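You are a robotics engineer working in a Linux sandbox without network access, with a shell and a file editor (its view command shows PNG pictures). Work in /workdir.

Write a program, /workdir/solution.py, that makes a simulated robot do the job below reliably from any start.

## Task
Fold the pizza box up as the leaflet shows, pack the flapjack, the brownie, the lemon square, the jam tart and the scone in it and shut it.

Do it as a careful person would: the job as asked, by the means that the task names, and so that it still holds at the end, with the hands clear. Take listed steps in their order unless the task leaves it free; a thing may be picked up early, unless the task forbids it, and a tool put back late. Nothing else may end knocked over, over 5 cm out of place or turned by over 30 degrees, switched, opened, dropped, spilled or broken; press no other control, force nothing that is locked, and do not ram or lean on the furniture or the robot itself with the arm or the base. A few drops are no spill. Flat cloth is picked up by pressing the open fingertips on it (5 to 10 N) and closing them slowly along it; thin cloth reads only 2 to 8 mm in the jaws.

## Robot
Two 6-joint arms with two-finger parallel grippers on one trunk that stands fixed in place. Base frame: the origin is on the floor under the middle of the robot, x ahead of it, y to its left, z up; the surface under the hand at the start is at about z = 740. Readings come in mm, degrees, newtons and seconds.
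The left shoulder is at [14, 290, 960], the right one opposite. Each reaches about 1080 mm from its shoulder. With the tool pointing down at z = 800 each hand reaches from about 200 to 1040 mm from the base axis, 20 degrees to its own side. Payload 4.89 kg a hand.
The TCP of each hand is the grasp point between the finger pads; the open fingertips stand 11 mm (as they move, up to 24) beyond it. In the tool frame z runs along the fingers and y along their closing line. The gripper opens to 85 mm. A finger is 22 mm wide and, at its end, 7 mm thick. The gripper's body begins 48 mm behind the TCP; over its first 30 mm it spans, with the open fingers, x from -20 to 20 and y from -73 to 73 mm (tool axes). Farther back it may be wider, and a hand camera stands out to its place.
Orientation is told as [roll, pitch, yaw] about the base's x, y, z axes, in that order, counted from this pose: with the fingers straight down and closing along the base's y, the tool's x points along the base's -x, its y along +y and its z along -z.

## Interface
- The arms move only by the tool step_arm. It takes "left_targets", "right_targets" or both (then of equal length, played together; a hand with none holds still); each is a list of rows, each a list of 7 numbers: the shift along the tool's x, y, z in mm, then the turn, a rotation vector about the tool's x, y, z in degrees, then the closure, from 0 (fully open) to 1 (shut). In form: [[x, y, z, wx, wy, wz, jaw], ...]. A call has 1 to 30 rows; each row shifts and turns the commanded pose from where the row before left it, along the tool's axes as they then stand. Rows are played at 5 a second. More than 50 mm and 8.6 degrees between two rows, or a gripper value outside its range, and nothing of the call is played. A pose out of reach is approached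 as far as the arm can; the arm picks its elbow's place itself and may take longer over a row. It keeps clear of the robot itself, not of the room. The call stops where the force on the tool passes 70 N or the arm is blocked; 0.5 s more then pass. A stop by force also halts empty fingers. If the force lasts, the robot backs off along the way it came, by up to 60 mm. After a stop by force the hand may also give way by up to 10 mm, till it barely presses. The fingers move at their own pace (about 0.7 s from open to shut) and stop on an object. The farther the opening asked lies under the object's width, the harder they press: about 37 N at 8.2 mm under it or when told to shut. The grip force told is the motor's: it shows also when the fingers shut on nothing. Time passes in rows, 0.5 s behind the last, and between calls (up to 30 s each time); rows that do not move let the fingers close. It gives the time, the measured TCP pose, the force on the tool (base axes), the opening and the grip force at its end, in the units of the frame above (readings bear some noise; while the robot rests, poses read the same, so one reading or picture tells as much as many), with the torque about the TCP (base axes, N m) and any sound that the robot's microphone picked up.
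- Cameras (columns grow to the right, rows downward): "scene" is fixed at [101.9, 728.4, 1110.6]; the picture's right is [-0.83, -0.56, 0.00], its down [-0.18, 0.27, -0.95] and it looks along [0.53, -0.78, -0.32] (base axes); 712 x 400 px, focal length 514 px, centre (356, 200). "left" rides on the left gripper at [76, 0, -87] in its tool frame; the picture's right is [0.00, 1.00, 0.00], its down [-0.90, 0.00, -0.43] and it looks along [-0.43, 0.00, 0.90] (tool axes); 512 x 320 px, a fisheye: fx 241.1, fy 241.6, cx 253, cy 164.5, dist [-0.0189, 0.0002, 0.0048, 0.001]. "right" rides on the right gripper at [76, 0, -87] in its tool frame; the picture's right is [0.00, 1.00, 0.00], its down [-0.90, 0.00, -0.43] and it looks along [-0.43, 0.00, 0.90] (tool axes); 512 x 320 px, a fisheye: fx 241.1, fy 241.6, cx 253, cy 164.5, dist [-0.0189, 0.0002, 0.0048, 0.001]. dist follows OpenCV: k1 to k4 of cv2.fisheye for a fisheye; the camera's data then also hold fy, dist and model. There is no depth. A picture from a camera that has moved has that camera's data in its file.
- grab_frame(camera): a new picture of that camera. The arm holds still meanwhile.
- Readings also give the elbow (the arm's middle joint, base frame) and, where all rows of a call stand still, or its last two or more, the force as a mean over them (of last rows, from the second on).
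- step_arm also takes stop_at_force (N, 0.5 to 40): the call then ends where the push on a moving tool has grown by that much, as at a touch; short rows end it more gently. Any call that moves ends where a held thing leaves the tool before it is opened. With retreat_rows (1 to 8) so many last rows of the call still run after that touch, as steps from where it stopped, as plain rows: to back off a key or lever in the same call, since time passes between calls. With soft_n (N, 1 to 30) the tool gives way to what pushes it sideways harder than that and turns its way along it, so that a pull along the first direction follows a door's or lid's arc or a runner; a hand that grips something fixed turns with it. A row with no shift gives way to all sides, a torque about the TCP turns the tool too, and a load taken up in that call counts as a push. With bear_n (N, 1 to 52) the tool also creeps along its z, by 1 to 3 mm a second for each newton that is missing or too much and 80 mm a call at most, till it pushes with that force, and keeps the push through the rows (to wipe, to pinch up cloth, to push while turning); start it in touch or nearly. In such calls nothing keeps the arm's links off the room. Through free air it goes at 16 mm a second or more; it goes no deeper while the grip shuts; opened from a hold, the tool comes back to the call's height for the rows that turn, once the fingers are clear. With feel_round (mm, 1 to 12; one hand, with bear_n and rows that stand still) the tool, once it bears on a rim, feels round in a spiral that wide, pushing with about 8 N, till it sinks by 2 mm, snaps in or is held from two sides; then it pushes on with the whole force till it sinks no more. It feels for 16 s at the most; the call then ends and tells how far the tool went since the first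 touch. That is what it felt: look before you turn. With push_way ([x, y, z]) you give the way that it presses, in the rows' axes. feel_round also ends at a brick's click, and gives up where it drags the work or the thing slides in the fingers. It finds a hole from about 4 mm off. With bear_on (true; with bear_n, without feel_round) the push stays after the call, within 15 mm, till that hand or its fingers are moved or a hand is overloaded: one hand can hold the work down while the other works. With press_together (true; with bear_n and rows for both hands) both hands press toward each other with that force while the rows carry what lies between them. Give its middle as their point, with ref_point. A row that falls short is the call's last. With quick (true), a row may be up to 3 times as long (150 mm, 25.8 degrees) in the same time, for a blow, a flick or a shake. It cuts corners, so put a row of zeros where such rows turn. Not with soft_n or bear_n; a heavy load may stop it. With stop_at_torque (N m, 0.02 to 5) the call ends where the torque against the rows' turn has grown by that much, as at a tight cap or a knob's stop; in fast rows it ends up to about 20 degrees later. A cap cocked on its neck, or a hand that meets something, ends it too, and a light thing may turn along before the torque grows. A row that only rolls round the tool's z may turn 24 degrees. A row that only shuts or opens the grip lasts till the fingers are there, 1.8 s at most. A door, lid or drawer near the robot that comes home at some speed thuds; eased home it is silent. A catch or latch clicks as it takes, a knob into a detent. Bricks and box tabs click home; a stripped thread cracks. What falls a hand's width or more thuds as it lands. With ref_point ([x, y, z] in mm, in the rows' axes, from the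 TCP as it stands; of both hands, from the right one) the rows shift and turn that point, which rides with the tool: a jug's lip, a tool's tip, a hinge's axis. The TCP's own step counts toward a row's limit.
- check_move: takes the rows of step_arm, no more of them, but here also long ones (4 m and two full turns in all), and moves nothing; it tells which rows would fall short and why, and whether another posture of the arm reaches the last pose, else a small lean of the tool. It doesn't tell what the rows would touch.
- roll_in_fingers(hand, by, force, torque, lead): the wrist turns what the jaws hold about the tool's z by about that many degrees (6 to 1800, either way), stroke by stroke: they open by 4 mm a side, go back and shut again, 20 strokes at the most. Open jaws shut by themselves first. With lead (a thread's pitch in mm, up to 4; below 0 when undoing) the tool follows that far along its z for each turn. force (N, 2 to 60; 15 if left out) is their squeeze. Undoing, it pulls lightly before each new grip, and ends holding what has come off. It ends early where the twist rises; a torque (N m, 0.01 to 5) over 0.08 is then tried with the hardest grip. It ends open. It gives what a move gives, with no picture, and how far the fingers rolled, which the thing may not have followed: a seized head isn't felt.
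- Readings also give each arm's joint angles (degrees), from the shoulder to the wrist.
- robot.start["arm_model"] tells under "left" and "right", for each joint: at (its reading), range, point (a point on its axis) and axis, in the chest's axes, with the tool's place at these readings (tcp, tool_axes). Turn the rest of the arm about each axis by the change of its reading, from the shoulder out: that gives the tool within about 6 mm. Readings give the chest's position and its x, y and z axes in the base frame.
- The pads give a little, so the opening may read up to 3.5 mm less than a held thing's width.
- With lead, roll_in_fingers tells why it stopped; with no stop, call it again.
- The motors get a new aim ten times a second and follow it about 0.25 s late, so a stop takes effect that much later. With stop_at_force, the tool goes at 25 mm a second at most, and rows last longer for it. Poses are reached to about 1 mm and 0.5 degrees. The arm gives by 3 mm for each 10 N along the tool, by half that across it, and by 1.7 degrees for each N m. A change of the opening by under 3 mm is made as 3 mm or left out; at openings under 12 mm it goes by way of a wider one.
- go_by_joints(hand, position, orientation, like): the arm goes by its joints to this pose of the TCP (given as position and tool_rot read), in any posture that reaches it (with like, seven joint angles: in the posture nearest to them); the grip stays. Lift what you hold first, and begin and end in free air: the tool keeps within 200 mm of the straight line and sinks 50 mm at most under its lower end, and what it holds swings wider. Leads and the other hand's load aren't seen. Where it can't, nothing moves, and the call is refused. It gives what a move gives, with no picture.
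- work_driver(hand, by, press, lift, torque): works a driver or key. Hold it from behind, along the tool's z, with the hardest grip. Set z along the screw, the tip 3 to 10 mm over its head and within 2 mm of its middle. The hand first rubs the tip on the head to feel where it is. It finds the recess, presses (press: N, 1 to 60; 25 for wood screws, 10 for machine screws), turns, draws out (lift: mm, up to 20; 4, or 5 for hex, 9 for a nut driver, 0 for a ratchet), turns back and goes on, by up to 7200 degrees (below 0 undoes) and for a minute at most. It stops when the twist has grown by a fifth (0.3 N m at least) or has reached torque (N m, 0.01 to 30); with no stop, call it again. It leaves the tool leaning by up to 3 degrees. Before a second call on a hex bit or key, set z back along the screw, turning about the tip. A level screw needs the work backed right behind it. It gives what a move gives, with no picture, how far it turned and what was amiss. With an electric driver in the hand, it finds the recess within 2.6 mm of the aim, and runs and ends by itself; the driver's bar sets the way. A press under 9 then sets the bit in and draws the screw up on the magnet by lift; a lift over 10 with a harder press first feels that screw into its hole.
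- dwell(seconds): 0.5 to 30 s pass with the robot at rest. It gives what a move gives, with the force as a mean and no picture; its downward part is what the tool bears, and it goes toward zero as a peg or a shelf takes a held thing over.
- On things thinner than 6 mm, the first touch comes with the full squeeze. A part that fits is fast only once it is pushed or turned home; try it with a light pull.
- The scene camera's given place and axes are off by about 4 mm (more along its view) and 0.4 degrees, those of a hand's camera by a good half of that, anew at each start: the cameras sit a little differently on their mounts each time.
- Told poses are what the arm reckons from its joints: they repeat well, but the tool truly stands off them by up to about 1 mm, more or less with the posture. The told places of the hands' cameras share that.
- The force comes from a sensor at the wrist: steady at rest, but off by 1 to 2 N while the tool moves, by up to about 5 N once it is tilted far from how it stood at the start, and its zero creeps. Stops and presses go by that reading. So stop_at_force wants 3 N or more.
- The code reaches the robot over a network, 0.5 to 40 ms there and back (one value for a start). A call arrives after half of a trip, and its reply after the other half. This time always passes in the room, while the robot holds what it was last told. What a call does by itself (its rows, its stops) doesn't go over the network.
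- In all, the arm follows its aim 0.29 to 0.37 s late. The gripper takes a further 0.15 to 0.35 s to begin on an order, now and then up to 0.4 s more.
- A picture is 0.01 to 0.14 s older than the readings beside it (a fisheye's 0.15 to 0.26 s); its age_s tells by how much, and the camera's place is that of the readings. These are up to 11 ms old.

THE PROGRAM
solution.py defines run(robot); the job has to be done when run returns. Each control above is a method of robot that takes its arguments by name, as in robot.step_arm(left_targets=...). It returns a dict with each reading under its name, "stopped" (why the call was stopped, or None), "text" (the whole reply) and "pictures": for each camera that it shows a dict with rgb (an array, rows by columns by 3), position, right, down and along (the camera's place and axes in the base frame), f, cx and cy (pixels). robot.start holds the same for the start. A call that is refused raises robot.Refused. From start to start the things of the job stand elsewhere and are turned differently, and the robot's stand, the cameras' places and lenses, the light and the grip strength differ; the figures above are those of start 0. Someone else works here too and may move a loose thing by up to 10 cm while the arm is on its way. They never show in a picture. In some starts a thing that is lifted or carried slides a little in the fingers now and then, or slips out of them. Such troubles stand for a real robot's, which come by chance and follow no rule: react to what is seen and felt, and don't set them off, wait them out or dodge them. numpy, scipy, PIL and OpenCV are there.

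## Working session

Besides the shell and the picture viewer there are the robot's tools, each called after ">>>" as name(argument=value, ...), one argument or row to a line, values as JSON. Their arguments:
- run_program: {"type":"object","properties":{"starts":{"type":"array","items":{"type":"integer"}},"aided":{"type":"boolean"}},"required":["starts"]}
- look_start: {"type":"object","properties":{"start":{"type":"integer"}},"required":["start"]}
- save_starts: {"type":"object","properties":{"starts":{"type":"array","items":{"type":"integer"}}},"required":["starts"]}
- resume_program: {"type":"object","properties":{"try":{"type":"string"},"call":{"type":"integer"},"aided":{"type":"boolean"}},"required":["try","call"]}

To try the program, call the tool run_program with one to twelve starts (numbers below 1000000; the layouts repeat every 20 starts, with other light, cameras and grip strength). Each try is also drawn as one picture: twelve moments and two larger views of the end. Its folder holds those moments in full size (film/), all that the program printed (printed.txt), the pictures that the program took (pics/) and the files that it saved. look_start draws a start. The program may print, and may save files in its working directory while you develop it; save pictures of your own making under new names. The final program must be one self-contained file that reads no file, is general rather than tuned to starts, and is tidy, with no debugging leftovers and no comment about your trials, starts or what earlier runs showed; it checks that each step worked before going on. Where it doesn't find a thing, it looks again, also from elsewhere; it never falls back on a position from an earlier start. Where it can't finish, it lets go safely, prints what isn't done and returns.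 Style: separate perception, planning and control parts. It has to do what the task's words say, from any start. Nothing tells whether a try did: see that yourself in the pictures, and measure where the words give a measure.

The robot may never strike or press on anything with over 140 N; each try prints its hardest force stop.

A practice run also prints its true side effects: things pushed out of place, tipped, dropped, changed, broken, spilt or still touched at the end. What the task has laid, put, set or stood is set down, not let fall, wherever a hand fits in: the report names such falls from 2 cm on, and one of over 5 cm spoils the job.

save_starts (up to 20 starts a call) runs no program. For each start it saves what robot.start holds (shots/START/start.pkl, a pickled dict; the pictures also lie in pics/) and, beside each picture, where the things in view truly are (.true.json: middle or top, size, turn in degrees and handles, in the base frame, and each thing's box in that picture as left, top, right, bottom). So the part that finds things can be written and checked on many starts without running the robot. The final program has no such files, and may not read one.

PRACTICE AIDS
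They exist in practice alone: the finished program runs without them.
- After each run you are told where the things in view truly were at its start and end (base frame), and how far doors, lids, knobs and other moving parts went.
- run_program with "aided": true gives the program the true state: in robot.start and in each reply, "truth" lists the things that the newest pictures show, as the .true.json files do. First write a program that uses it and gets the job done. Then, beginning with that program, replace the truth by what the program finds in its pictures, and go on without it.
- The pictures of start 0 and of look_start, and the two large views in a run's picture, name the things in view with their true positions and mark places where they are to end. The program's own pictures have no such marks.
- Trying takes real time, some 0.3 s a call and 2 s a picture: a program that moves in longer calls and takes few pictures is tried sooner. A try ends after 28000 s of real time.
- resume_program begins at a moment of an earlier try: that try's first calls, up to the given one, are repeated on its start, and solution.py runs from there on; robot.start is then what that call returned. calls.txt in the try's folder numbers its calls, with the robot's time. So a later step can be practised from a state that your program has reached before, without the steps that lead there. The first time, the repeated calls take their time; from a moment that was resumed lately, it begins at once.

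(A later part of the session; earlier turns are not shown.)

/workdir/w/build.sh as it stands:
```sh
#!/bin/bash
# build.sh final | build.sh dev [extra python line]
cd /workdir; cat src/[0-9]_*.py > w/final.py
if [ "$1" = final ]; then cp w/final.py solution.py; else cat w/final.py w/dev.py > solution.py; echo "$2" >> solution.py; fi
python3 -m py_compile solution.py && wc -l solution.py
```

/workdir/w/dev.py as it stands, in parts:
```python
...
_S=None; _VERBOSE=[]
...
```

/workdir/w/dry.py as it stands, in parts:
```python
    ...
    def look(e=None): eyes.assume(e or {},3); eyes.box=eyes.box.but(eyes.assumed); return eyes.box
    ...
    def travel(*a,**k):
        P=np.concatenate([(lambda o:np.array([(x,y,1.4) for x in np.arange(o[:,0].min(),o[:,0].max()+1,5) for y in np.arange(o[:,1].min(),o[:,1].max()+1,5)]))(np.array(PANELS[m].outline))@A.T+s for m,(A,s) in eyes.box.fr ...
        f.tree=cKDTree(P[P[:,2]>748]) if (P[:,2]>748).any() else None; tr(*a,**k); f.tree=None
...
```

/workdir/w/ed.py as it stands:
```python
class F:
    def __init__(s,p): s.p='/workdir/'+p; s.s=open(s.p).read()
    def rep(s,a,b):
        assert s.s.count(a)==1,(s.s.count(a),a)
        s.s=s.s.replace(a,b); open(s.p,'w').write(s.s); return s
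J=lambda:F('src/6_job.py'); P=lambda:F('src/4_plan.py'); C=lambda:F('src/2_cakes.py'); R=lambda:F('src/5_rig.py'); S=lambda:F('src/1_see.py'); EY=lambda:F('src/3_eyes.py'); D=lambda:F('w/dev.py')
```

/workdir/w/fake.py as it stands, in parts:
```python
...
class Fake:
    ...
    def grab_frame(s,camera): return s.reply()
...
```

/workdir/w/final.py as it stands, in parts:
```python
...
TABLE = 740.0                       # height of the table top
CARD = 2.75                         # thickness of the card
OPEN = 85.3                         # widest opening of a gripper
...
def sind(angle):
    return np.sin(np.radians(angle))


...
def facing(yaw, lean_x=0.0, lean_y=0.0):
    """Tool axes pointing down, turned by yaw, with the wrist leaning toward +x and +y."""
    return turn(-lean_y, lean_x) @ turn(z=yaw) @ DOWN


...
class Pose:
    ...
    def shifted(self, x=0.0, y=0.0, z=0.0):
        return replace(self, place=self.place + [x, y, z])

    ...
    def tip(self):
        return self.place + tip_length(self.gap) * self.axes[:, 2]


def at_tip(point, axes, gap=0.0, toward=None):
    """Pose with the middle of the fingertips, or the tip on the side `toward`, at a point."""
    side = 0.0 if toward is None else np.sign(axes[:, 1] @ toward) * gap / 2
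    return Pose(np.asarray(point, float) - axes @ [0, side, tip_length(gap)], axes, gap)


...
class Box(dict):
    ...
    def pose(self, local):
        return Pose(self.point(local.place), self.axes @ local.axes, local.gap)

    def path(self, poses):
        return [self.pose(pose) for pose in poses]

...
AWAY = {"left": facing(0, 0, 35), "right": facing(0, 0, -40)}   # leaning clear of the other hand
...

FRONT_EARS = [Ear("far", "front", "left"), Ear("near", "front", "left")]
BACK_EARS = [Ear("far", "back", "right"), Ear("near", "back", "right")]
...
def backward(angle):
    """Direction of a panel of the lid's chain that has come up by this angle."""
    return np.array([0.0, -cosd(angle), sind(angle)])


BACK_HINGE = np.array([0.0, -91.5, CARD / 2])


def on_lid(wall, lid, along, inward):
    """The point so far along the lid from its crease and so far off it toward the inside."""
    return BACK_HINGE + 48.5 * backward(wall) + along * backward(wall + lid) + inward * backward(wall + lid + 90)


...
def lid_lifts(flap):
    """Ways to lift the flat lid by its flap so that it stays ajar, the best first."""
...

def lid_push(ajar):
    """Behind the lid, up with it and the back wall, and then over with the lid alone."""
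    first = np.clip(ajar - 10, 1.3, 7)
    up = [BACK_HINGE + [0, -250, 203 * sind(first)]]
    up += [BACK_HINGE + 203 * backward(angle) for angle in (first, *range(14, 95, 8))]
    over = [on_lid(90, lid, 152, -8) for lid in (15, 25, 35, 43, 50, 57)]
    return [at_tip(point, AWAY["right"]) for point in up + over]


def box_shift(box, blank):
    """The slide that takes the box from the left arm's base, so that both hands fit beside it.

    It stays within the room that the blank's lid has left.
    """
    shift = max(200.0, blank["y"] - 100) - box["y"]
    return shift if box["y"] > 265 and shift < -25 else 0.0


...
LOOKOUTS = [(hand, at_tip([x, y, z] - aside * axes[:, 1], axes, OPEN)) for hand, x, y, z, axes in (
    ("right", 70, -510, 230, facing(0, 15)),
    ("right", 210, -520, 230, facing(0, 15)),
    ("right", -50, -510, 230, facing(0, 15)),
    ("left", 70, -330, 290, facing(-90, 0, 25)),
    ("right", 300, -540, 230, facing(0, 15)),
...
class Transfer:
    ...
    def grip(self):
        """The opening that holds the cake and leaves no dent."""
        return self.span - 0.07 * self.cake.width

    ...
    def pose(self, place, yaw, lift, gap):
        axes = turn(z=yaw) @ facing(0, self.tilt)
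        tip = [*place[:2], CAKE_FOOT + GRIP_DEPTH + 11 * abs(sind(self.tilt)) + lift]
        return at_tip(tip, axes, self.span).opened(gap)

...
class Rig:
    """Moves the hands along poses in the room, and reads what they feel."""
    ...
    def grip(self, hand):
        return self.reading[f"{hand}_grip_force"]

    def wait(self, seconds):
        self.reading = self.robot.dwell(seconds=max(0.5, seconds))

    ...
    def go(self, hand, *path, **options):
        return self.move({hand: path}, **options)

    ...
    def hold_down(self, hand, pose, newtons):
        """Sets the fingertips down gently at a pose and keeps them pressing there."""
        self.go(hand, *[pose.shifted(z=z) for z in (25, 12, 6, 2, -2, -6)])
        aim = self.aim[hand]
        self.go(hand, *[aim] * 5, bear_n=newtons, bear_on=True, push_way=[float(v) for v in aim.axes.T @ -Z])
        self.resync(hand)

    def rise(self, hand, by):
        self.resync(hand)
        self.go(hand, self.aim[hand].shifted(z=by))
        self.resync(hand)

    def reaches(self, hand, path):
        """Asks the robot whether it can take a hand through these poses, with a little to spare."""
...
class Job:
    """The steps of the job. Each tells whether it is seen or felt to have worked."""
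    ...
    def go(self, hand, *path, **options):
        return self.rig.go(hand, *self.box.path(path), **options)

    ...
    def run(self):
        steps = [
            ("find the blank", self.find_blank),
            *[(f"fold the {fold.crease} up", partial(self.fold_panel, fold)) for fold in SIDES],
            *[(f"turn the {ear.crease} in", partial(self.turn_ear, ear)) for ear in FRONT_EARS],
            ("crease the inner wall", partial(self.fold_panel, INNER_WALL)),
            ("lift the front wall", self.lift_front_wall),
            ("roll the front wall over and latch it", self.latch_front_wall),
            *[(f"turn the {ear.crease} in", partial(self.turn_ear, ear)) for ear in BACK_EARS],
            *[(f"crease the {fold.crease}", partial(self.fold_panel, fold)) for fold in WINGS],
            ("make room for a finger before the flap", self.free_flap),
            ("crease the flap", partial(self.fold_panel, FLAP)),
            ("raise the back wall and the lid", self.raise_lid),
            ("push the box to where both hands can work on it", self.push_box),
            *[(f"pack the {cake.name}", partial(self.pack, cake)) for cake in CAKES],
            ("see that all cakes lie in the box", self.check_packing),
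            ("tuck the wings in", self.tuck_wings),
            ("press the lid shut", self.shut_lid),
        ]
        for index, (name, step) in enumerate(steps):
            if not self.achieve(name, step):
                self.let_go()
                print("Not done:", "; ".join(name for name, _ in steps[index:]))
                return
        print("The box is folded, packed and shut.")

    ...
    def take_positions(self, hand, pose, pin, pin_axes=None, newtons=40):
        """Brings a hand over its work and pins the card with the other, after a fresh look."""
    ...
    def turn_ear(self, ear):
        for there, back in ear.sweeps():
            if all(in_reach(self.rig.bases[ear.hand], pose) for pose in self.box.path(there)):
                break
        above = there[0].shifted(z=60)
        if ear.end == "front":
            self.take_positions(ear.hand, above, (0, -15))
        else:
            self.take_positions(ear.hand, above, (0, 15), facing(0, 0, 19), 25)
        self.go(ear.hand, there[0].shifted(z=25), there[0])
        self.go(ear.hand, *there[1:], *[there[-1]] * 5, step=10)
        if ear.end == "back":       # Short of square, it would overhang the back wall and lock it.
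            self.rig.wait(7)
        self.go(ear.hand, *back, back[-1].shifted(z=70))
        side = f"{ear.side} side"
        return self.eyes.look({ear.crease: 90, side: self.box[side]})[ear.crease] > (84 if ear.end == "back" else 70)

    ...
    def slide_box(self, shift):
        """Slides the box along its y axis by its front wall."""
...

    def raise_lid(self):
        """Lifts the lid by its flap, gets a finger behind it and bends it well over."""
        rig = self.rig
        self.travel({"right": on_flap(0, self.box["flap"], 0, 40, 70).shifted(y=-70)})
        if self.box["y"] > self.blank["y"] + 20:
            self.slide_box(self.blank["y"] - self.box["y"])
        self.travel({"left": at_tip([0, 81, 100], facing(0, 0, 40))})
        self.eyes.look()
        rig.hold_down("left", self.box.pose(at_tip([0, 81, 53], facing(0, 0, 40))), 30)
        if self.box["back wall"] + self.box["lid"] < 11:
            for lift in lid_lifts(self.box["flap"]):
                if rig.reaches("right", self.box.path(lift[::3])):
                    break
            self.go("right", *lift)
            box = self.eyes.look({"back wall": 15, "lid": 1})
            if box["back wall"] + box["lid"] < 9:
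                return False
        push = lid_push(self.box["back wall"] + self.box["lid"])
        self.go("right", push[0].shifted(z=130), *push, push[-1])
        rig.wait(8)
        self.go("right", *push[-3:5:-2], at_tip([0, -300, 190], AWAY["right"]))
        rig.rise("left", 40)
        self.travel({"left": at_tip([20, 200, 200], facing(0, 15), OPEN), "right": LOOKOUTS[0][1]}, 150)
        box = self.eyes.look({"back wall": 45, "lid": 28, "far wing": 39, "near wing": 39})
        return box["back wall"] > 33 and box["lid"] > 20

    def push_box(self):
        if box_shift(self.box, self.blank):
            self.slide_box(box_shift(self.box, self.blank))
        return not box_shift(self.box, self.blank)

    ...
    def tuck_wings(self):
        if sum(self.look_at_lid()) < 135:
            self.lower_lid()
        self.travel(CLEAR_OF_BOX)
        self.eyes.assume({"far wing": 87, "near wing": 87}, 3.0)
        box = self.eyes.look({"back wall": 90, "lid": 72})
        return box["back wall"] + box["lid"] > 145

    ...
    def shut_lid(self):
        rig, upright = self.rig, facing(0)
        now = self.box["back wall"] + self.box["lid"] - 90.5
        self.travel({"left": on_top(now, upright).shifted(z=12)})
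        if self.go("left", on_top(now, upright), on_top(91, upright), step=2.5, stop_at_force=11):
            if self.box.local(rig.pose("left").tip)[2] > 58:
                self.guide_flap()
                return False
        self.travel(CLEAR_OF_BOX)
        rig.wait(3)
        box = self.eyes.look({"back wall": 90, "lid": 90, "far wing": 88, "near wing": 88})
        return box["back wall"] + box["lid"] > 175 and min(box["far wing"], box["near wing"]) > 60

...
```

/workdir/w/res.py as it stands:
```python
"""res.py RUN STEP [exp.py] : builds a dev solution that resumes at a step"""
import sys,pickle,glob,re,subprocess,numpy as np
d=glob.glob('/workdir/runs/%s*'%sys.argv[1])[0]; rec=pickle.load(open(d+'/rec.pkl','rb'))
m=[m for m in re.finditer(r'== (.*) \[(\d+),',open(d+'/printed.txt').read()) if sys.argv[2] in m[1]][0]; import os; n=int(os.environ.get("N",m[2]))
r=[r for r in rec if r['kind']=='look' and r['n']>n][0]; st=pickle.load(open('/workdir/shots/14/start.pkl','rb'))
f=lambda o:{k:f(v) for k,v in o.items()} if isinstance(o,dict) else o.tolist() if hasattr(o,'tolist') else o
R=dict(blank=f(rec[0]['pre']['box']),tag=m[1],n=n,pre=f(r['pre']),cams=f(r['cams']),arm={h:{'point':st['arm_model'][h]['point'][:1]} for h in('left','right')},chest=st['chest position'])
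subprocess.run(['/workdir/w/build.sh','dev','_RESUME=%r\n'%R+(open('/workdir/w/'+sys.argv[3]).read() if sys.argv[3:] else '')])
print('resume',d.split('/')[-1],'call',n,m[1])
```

>>> resume_program(
  try="071_start105",
  call=330,
  aided=true,
)

```text
start 105: the program ran to its end; ended at 472 s after 90 calls; force stops 0; side effects: bake box roll is still touched; bake box inner is still touched; bake box lid is still touched; bake box front is still touched; picture: runs/072_start105/film.png
truly, at the start (base frame, mm): pizza box middle [495.0, 300.0, 741.0], turned -180.0 degrees; flapjack middle [472.0, -313.0, 753.0], turned 134.0 degrees; pizza box inside top [495.0, 298.0, 743.0], turned -180.0 degrees; brownie middle [458.0, -244.0, 754.0], turned 140.0 degrees; lemon square middle [528.0, -235.0, 754.0], turned 146.0 degrees; jam tart middle [514.0, -166.0, 753.0], turned 152.0 degrees; scone middle [584.0, -157.0, 754.0], turned 158.0 degrees; box leaflet middle [807.0, 194.0, 873.0], turned -97.0 degrees; pizza box left side middle [606.0, 300.0, 741.0], turned to 0.0 degrees (shut 90.0, open 0.0); pizza box left back ear middle [605.0, 185.0, 741.0], turned to 0.0 degrees (shut 90.0, open 0.0); pizza box back wall middle [495.0, 184.0, 741.0], turned to -0.0 degrees (shut 90.0, open 0.0); pizza box left front ear middle [605.0, 417.0, 741.0], turned to -0.0 degrees (shut 90.0, open 0.0); cake tray middle [507.0, -220.0, 746.0], turned -36.0 degrees; pizza box left lid wing middle [596.0, 70.0, 741.0], turned to 0.0 degrees (shut 90.0, open 0.0); pizza box front wall middle [495.0, 416.0, 741.0], turned to -0.0 degrees (shut 90.0, open 0.0); pizza box lid middle [495.0, 74.0, 741.0], turned to 0.0 degrees (shut 90.0, open 0.0)
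truly, at the end (base frame, mm): pizza box middle [508.0, 303.0, 742.0], turned -177.0 degrees; pizza box inside top [508.0, 301.0, 743.0], turned -177.0 degrees; pizza box wall top middle [503.0, 391.0, 789.0], turned to 91.6 degrees (shut 90.0, open 0.0); pizza box front wall middle [503.0, 394.0, 766.0], turned to 89.7 degrees (shut 90.0, open 0.0); pizza box lid flap middle [505.0, 360.0, 874.0], turned to 99.1 degrees (shut 90.0, open 0.0); pizza box lid middle [509.0, 282.0, 841.0], turned to 52.9 degrees (shut 90.0, open 0.0); pizza box right lid wing middle [412.0, 286.0, 833.0], turned to 39.6 degrees (shut 90.0, open 0.0); pizza box left lid wing middle [605.0, 297.0, 833.0], turned to 39.5 degrees (shut 90.0, open 0.0); pizza box right side middle [421.0, 298.0, 766.0], turned to 89.4 degrees (shut 90.0, open 0.0); pizza box left side middle [595.0, 308.0, 766.0], turned to 89.4 degrees (shut 90.0, open 0.0); pizza box back wall middle [513.0, 212.0, 766.0], turned to 90.8 degrees (shut 90.0, open 0.0); pizza box right back ear middle [453.0, 215.0, 766.0], turned to 96.8 degrees (shut 90.0, open 0.0); pizza box left back ear middle [573.0, 222.0, 766.0], turned to 96.8 degrees (shut 90.0, open 0.0); box leaflet middle [807.0, 194.0, 873.0], turned -97.0 degrees
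truly, parts that move: pizza box left side turns from 90 (shut) to 0 (open) degrees: 0 at the start, 0 to 143.5 on the way, 89.4 at the end; pizza box left back ear turns from 90 (shut) to 0 (open) degrees: 0 at the start, -20.8 to 162.6 on the way, 96.8 at the end; pizza box back wall turns from 90 (shut) to 0 (open) degrees: -0 at the start, -1.6 to 90.8 on the way, 90.8 at the end; pizza box left front ear turns from 90 (shut) to 0 (open) degrees: -0 at the start, -20.8 to 157.4 on the way, 89.6 at the end; pizza box left lid wing turns from 90 (shut) to 0 (open) degrees: 0 at the start, 0 to 92.6 on the way, 39.5 at the end; pizza box front wall turns from 90 (shut) to 0 (open) degrees: -0 at the start, -0 to 90.6 on the way, 89.7 at the end; pizza box lid turns from 90 (shut) to 0 (open) degrees: 0 at the start, 0 to 52.9 on the way, 52.9 at the end; pizza box wall top turns from 90 (shut) to 0 (open) degrees: -0 at the start, -0.7 to 91.6 on the way, 91.6 at the end
se the back wall and the lid [331, shortheld BW ? L 0 F 102 box [507. 301. 742.] tilt 0 True lid [520.  75. 742.] FL [-3. -6. 27.] FR [-0.7 -0.2 -1.3]
lift6 BW ? L 0 F 99 box [507. 301. 742.] tilt 0 True lid [520.  76. 742.] FL [-3. -6. 29.] FR [-0.2  1.3 -0.2]
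lift8 BW 5 L 5 F 100 box [507. 301. 742.] tilt 0 True lid [520.  77. 764.] FL [-2. -5. 29.] FR [-0.5 -2.4 -2.2]
lift10 BW 10 L 11 F 98 box [507. 302. 743.] tilt 1 True lid [520.  83. 785.] FL [-0. -5. 30.] FR [ 0.2 -3.3 -2.3]
lift12 BW 17 L 15 F 95 box [507. 302. 742.] tilt 1 True lid [519.  92. 805.] FL [-1. -4. 30.] FR [ 0.3 -3.6 -2.2]
lift14 BW 24 L 18 F 96 box [507. 302. 743.] tilt 1 True lid [519. 104. 824.] FL [-1. -4. 30.] FR [ 0.1 -3.  -3.6]
lift17 BW 37 L 22 F 96 box [507. 302. 743.] tilt 1 True lid [517. 128. 847.] FL [-1. -4. 30.] FR [ 1.1 -3.3 -4.1]
lift34 BW 37 L 22 F 96 box [507. 302. 742.] tilt 1 True lid [517. 128. 847.] FL [-1. -3. 30.] FR [ 0.7 -3.1 -4.5]
lift40 BW 11 L 5 F 99 box [507. 303. 742.] tilt 0 True lid [520.  81. 775.] FL [-1. -4. 30.] FR [ 0.5  2.3 -2.1]
lift99 BW ? L 5 F 99 box [507. 303. 742.] tilt 0 True lid [520.  81. 774.] FL [-0. -4. 30.] FR [-0.2 -0.4 -2.4]
  L 383  BW 14/11 L 5/5 FBE 96/0 
push2 BW 20 L 10 F 99 box [508. 303. 742.] tilt 0 True lid [520.  92. 802.] FL [-1. -2. 30.] FR [ 1.  -0.4  2.7]
push4 BW 30 L 15 F 99 box [508. 303. 742.] tilt 0 True lid [519. 110. 829.] FL [-1. -2. 30.] FR [ 0.7 -1.2  2. ]
push6 BW 40 L 19 F 99 box [508. 303. 744.] tilt 2 True lid [518. 134. 854.] FL [-1. -1. 29.] FR [ 1.2 -0.7  2.2]
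push8 BW 55 L 20 F 99 box [508. 303. 744.] tilt 2 True lid [516. 165. 871.] FL [-1. -1. 29.] FR [ 0.4 -0.3  2.5]
push10 BW 71 L 20 F 99 box [508. 303. 743.] tilt 1 True lid [514. 200. 877.] FL [-0. -2. 30.] FR [ 0.9 -0.5  2.8]
push12 BW 85 L 20 F 99 box [508. 303. 742.] tilt 0 True lid [512. 229. 873.] FL [-1. -2. 30.] FR [ 2.  -1.1  3.5]
push14 BW 91 L 31 F 99 box [508. 303. 742.] tilt 0 True lid [510. 258. 863.] FL [-1. -2. 29.] FR [ 1.1 -1.   3.4]
push16 BW 91 L 46 F 99 box [508. 303. 742.] tilt 0 True lid [509. 275. 849.] FL [ 0. -2. 29.] FR [ 0.9 -1.   4.4]
push18 BW 91 L 53 F 99 box [508. 303. 742.] tilt 0 True lid [509. 282. 841.] FL [-0. -2. 29.] FR [ 0.3 -1.6  4.2]
END 420 472s X=508 Y=303 Y=3 FW=90 WT=92 IW=89 BW=91 L=53 F=99 FS=89 FFE=90 FBE=97 FWg=40 NS=89 NFE=91 NBE=97 NWg=40
  cakes [ -68. -613.   13.] [ -79. -544.   14.] [  -8. -538.   14.] [ -19. -469.   13.] [  52. -463.   14.]
  pose err mean [-0.3  0.5  0.3] sd [0.3 0.2 0.1]
```

```bash
cd /workdir/w
python3 - <<'E'
from ed import *
s=J().s; a=s.index('    def raise_lid(self):'); b=s.index('    def push_box(self):')
J().rep(s[a:b],'''    def raise_back_wall(self):
        """Lifts the lid by its flap, gets a finger behind it and stands it up with the back wall.

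        The floor is pinned: if the box tipped, the lid's crease would yield instead of the wall's.
        """
        if self.box["y"] > self.blank["y"] + 20:
            self.travel({"right": CLEAR_OF_FLAP})
            self.slide_box(self.blank["y"] - self.box["y"])
        self.take_positions("right", CLEAR_OF_FLAP, *FLOOR_PIN)
        if self.lid_angle() < 11:
            for lift in lid_lifts(self.box["flap"]):
                if self.rig.reaches("right", self.box.path(lift[::3])):
                    break
            self.go("right", *lift)
            self.eyes.look({"back wall": 14, "lid": 3})
            if self.lid_angle() < 9:
                return False
        self.push_lid(20, 4)
        self.eyes.look({"back wall": 43, "lid": 5})
        return self.lid_angle() > 35

    def bend_lid(self):
        """Bends the lid well over the back wall, with the other hand out of its way on the front wall."""
        self.travel({"left": ON_FRONT_WALL.shifted(z=47)})
        self.eyes.look()
        self.rig.hold_down("left", self.box.pose(ON_FRONT_WALL), 30)
        self.push_lid(57, 8)
        self.rig.rise("left", 40)
        self.travel({"left": at_tip([20, 200, 200], facing(0, 15), OPEN), "right": LOOKOUTS[0][1]}, 150)
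        box = self.eyes.look({"back wall": 45, "lid": 28, "far wing": 39, "near wing": 39})
        return box["back wall"] > 33 and box["lid"] > 20

    def lid_angle(self):
        return self.box["back wall"] + self.box["lid"]

    def push_lid(self, bend, seconds):
        there, back = lid_push(self.lid_angle(), bend)
        self.go("right", *there, there[-1])
        self.rig.wait(seconds)
        self.go("right", *back)

''')
J().rep('''            ("raise the back wall and the lid", self.raise_lid),
''','''            ("raise the back wall", self.raise_back_wall),
            ("bend the lid over", self.bend_lid),
''')
J().rep("above, (0, 15), facing(0, 0, 19), 25)","above, *FLOOR_PIN)")
J().rep('''        box = self.eyes.look({"back wall": 90, "lid": 72})
        return box["back wall"] + box["lid"] > 145''','''        self.eyes.look({"back wall": 90, "lid": 72})
        return self.lid_angle() > 145''')
J().rep('now = self.box["back wall"] + self.box["lid"] - 90.5','now = self.lid_angle() - 90.5')
J().rep('return box["back wall"] + box["lid"] > 175 and','return self.lid_angle() > 175 and')
s=P().s; a=s.index('def lid_push(ajar):'); b=s.index('def box_shift')
P().rep(s[a:b],'''def lid_push(ajar, bend):
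    """Behind the lid, up with it and the back wall, then over with the lid alone. There and back."""
    first = np.clip(ajar - 10, 1.3, 30)
    under = BACK_HINGE + [0, -250, 203 * sind(first)]
    up = [BACK_HINGE + 203 * backward(angle) for angle in (first, *range(14, 95, 8)) if angle >= first]
    over = [on_lid(90, lid, 152, -8) for lid in (15, 25, 35, 43, 50) if lid < bend] + [on_lid(90, bend, 152, -8)]
    there = [[0, under[1], 150], under, *up, *over]
    back = [*over[-3::-2], *up[-1:-8:-2], [0, -300, 190]]
    return ([at_tip(point, AWAY["right"]) for point in way] for way in (there, back))


''')
P().rep('''BACK_HINGE = np.array([0.0, -91.5, CARD / 2])
''','''BACK_HINGE = np.array([0.0, -91.5, CARD / 2])
CLEAR_OF_FLAP = at_tip([0, -350, 90], facing(0), 40)
ON_FRONT_WALL = at_tip([0, 81, 53], facing(0, 0, 40))
''')
P().rep('''FRONT_EARS = [''','''FLOOR_PIN = (0, 15), facing(0, 0, 19), 25   # place, axes and force of the left hand within the walls
FRONT_EARS = [''')
E
./build.sh dev; SLIDE=1 OMP_NUM_THREADS=1 timeout 570 python3 dry.py 2>&1 | grep -v '^$' | grep "raise\|bend\|IKF\|Could\|Error"| cut -c1-220
cat > x2.py <<'E'
_g0=grips
def grips(cake,seen):
    a=list(_g0(cake,seen)); return [g for g in a if g[1]] or a
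def _fresh(cams=('scene','left','right')):
    f={}
    for c in cams:
        for t in _S.grab_frame(camera=c).get('truth') or []: f[t['name'].replace('pizza box ','')]=t
    return f
def _bl(tag):
    f=_fresh(); print('   ',tag,*['%s %.1f'%(k,f[k]['now']) for k in ('back wall','lid') if k in f],end='')
_go0=Rig.go
def _go(self,hand,*path,**k):
    r=_go0(self,hand,*path,**k)
    if _J.carrying:
        c=_J.carrying.cake; f=_fresh([hand]); p=self.pose(hand)
        print('     %d z%.0f g%.1f/%.1f'%(_S.n,p.tip[2]-TABLE,p.gap,self.grip(hand)),c.name in f and (np.array(f[c.name]['centre'])-p.tip)@p.axes,c.name in f and f[c.name].get('tilt'))
    elif 'push the' in _S.tag: _bl('go')
    return r
Rig.go=_go
_tv0=Rig.travel
def _tv(self,*a,**k):
    _tv0(self,*a,**k)
    if 'push the' in _S.tag or 'flapjack' in _S.tag: _bl('tr')
Rig.travel=_tv
_i0=Job.__init__
def _i(self,r):
    global _J; _i0(self,r); _J=self
Job.__init__=_i
_STOP='see that'
E
sed -i 's/raise the back wall and the lid/raise the back wall/' ../runs/071_start105/printed.txt; N=330 python3 res.py 071_start105 "raise the back" x2.py
```

```text
1728 solution.py
raise the back wall | arms -35 w2/w3  L[ 3 25 18] R[   0 -183  193] s3 | card -1 llink1[ 3. 25. 18.] s7
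1758 solution.py
resume 071_start105 call 330 raise the back wall
```

>>> resume_program(
  try="071_start105",
  call=330,
  aided=true,
)

```text
start 105: the program ran to its end; ended at 660 s after 226 calls; force stops 0; side effects: none; picture: runs/073_start105/film.png
truly, at the start (base frame, mm): pizza box middle [495.0, 300.0, 741.0], turned -180.0 degrees; flapjack middle [472.0, -313.0, 753.0], turned 134.0 degrees; pizza box inside top [495.0, 298.0, 743.0], turned -180.0 degrees; brownie middle [458.0, -244.0, 754.0], turned 140.0 degrees; lemon square middle [528.0, -235.0, 754.0], turned 146.0 degrees; jam tart middle [514.0, -166.0, 753.0], turned 152.0 degrees; scone middle [584.0, -157.0, 754.0], turned 158.0 degrees; box leaflet middle [807.0, 194.0, 873.0], turned -97.0 degrees; pizza box left side middle [606.0, 300.0, 741.0], turned to 0.0 degrees (shut 90.0, open 0.0); pizza box left back ear middle [605.0, 185.0, 741.0], turned to 0.0 degrees (shut 90.0, open 0.0); pizza box back wall middle [495.0, 184.0, 741.0], turned to -0.0 degrees (shut 90.0, open 0.0); pizza box left front ear middle [605.0, 417.0, 741.0], turned to -0.0 degrees (shut 90.0, open 0.0); cake tray middle [507.0, -220.0, 746.0], turned -36.0 degrees; pizza box left lid wing middle [596.0, 70.0, 741.0], turned to 0.0 degrees (shut 90.0, open 0.0); pizza box front wall middle [495.0, 416.0, 741.0], turned to -0.0 degrees (shut 90.0, open 0.0); pizza box lid middle [495.0, 74.0, 741.0], turned to 0.0 degrees (shut 90.0, open 0.0)
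truly, at the end (base frame, mm): pizza box middle [516.0, 200.0, 741.0], turned -176.0 degrees; flapjack middle [514.0, 198.0, 752.0], turned -176.0 degrees; pizza box inside top [516.0, 199.0, 743.0], turned -176.0 degrees; brownie middle [559.0, 234.0, 753.0], turned -176.0 degrees; lemon square middle [464.0, 227.0, 753.0], turned -176.0 degrees; jam tart middle [565.0, 170.0, 752.0], turned 156.0 degrees; scone middle [470.0, 163.0, 753.0], turned 161.0 degrees; pizza box right back ear middle [461.0, 111.0, 766.0], turned to 95.8 degrees (shut 90.0, open 0.0); pizza box right side middle [429.0, 195.0, 766.0], turned to 88.7 degrees (shut 90.0, open 0.0); pizza box back wall middle [523.0, 90.0, 757.0], turned to 39.8 degrees (shut 90.0, open 0.0); pizza box right lid wing middle [430.0, 37.0, 858.0], turned to 38.7 degrees (shut 90.0, open 0.0); pizza box left back ear middle [581.0, 119.0, 766.0], turned to 95.7 degrees (shut 90.0, open 0.0); pizza box lid middle [527.0, 34.0, 850.0], turned to 24.5 degrees (shut 90.0, open 0.0); pizza box wall top middle [510.0, 289.0, 790.0], turned to 77.0 degrees (shut 90.0, open 0.0); pizza box inner wall middle [510.0, 285.0, 767.0], turned to 102.0 degrees (shut 90.0, open 0.0); pizza box front wall middle [510.0, 292.0, 766.0], turned to 89.6 degrees (shut 90.0, open 0.0)
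truly, parts that move: pizza box left side turns from 90 (shut) to 0 (open) degrees: 0 at the start, 0 to 88.7 on the way, 88.7 at the end; pizza box left back ear turns from 90 (shut) to 0 (open) degrees: 0 at the start, 0 to 100 on the way, 95.7 at the end; pizza box back wall turns from 90 (shut) to 0 (open) degrees: -0 at the start, -0 to 90.9 on the way, 39.8 at the end; pizza box left front ear turns from 90 (shut) to 0 (open) degrees: -0 at the start, -0 to 89.6 on the way, 89.6 at the end; pizza box left lid wing turns from 90 (shut) to 0 (open) degrees: 0 at the start, 0 to 46.1 on the way, 38.6 at the end; pizza box front wall turns from 90 (shut) to 0 (open) degrees: -0 at the start, -0 to 89.7 on the way, 89.6 at the end; pizza box lid turns from 90 (shut) to 0 (open) degrees: 0 at the start, 0 to 52.7 on the way, 24.5 at the end; pizza box lid flap turns from 90 (shut) to 0 (open) degrees: 102 at the start, 95.8 to 102 on the way, 98.5 at the end
== raise the back wall [331, short short short  L 354  BW 15/-0 L 5/1 
  L 361  BW 42/39 L 0/4 
== bend the lid over [361,  L 377  BW 38/43 L 30/26 FWg 40/39 NWg 42/39 
== push the box to where both hands can work on it [377,    tr back wall 42.8 lid 26.1    go back wall 42.8 lid 26.1    go back wall 39.8    go== pack the flapjack [401,    tr back wall 39.8 lid 24.5    tr back wall 39.8 lid 24.5    tr lid 24.5    tr back wall 39.8 lid 24.5 0.68      431 z7 g54.3/0.0 [ 1.9 -0.5 -5.6] 0
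     433 z6 g47.6/0.9 [ 1.9 -0.5 -6.6] 0
     435 z7 g53.6/0.1 [ 1.9 -0.5 -5.6] 0
   NOTE 436 row 1 (right hand): left; 
     438 z6 g46.8/1.6 [ 1.9 -0.5 -7. ] 0
     440 z21 g46.8/0.9 [ 1.9 -0.6 -7.4] 0
     442 z86 g46.8/1.6 [ 2.1 -0.5 -6.8] 0
     448 z5 g46.8/1.7 [ 1.4 -0.7 -7.1] 0
== pack the brownie [451, 0.73      462 z7 g45.6/0.0 [ 2.  -0.7 -7.1] 0
     464 z6 g39.3/1.3 [ 2.5  0.  -7.7] 0
     466 z20 g39.3/1.3 [ 2.5  0.1 -7.8] 0
     468 z87 g39.3/1.4 [ 1.8 -0.1 -7.3] 0
     474 z5 g39.3/1.7 [ 2.3  0.  -7.8] 0
== pack the lemon square [477, 0.70      488 z8 g45.2/0.0 [ 2.9 -0.5 -6.2] 0
     490 z7 g38.0/2.2 [ 2.9 -0.5 -6.8] 0
     492 z21 g38.0/2.5 [ 3.  -0.7 -6.2] 0
     494 z85 g38.0/2.4 [ 3.2 -0.4 -6.8] 0
     500 z5 g38.0/3.0 [ 2.6 -0.  -8.3] 0
== pack the jam tart [503, 0.72      514 z8 g49.1/0.0 [-0.3 -0.2 -5.4] 0
   NOTE 515 row 1 (right hand): left; 
     517 z7 g42.0/1.3 [-0.3 -0.2 -7.4] 0
     519 z20 g42.0/0.7 [-0.4 -0.3 -6.8] 0
     521 z87 g42.0/1.3 [-0.9 -0.3 -6.5] 0
     527 z5 g42.0/0.9 [-0.7 -0.3 -6.9] 0
== pack the scone [530, 0.63      541 z8 g48.8/0.1 [ 1.2  0.2 -6.3] 0
     543 z7 g41.6/1.9 [ 1.3 -0.8 -7.1] 0
     545 z21 g41.6/1.2 [ 1.4 -0.8 -7.3] 0
     547 z88 g41.6/1.0 [ 0.8 -0.5 -7.1] 0
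     553 z6 g41.6/1.6 [ 1.5 -0.5 -8. ] 0
== see that all cakes lie in the box [556,END 556 660s X=516 Y=200 Y=4 FW=90 WT=77 IW=102 BW=40 L=24 F=98 FS=89 FFE=90 FBE=96 FWg=39 NS=89 NFE=90 NBE=96 NWg=39
  cakes [-2. -2. 12.] [45. 31. 13.] [-50.  31.  13.] [ 47. -33.  12.] [-48. -34.  13.]
  pose err mean [-0.8  1.   0.1] sd [0.4 0.6 0.4]
```

```bash
cd /workdir; ls; ls w src; wc -l src/*
```

```text
__pycache__
pics
runs
shots
solution.py
src
start0
w
src:
0_head.py
1_see.py
2_cakes.py
3_eyes.py
4_plan.py
5_rig.py
6_job.py

w:
a.py
b.py
build.sh
c1.py
c2.py
cam.py
ctl.py
cv.py
d1.py
d2.py
dev.py
dry.py
dry_out.txt
e1.py
e10.py
e11.py
e12.py
e13.py
e14.py
e15.py
e16.py
e2.py
e3.py
e4.py
e5.py
e6.py
e7.py
e8.py
e9.py
ed.py
fake.py
fb.py
final.py
fold.py
kin.py
leaf.png
lib0.py
lib1.py
lv.py
m.py
mk.sh
p1.py
p2.py
p3.py
pc.py
pd.py
pe.py
pe_after.txt
pe_before.txt
q1.py
q2.py
res.py
rv.py
sc0.png
sc1.png
src_066
src_070
t.png
t1.png
t1.py
t2.py
t3.py
t4.py
t5.py
t6.py
t7.py
top.png
tr.py
v3.py
x.py
x1.py
x2.py
  173 src/0_head.py
  257 src/1_see.py
  132 src/2_cakes.py
   60 src/3_eyes.py
  367 src/4_plan.py
  136 src/5_rig.py
  490 src/6_job.py
 1615 total
```

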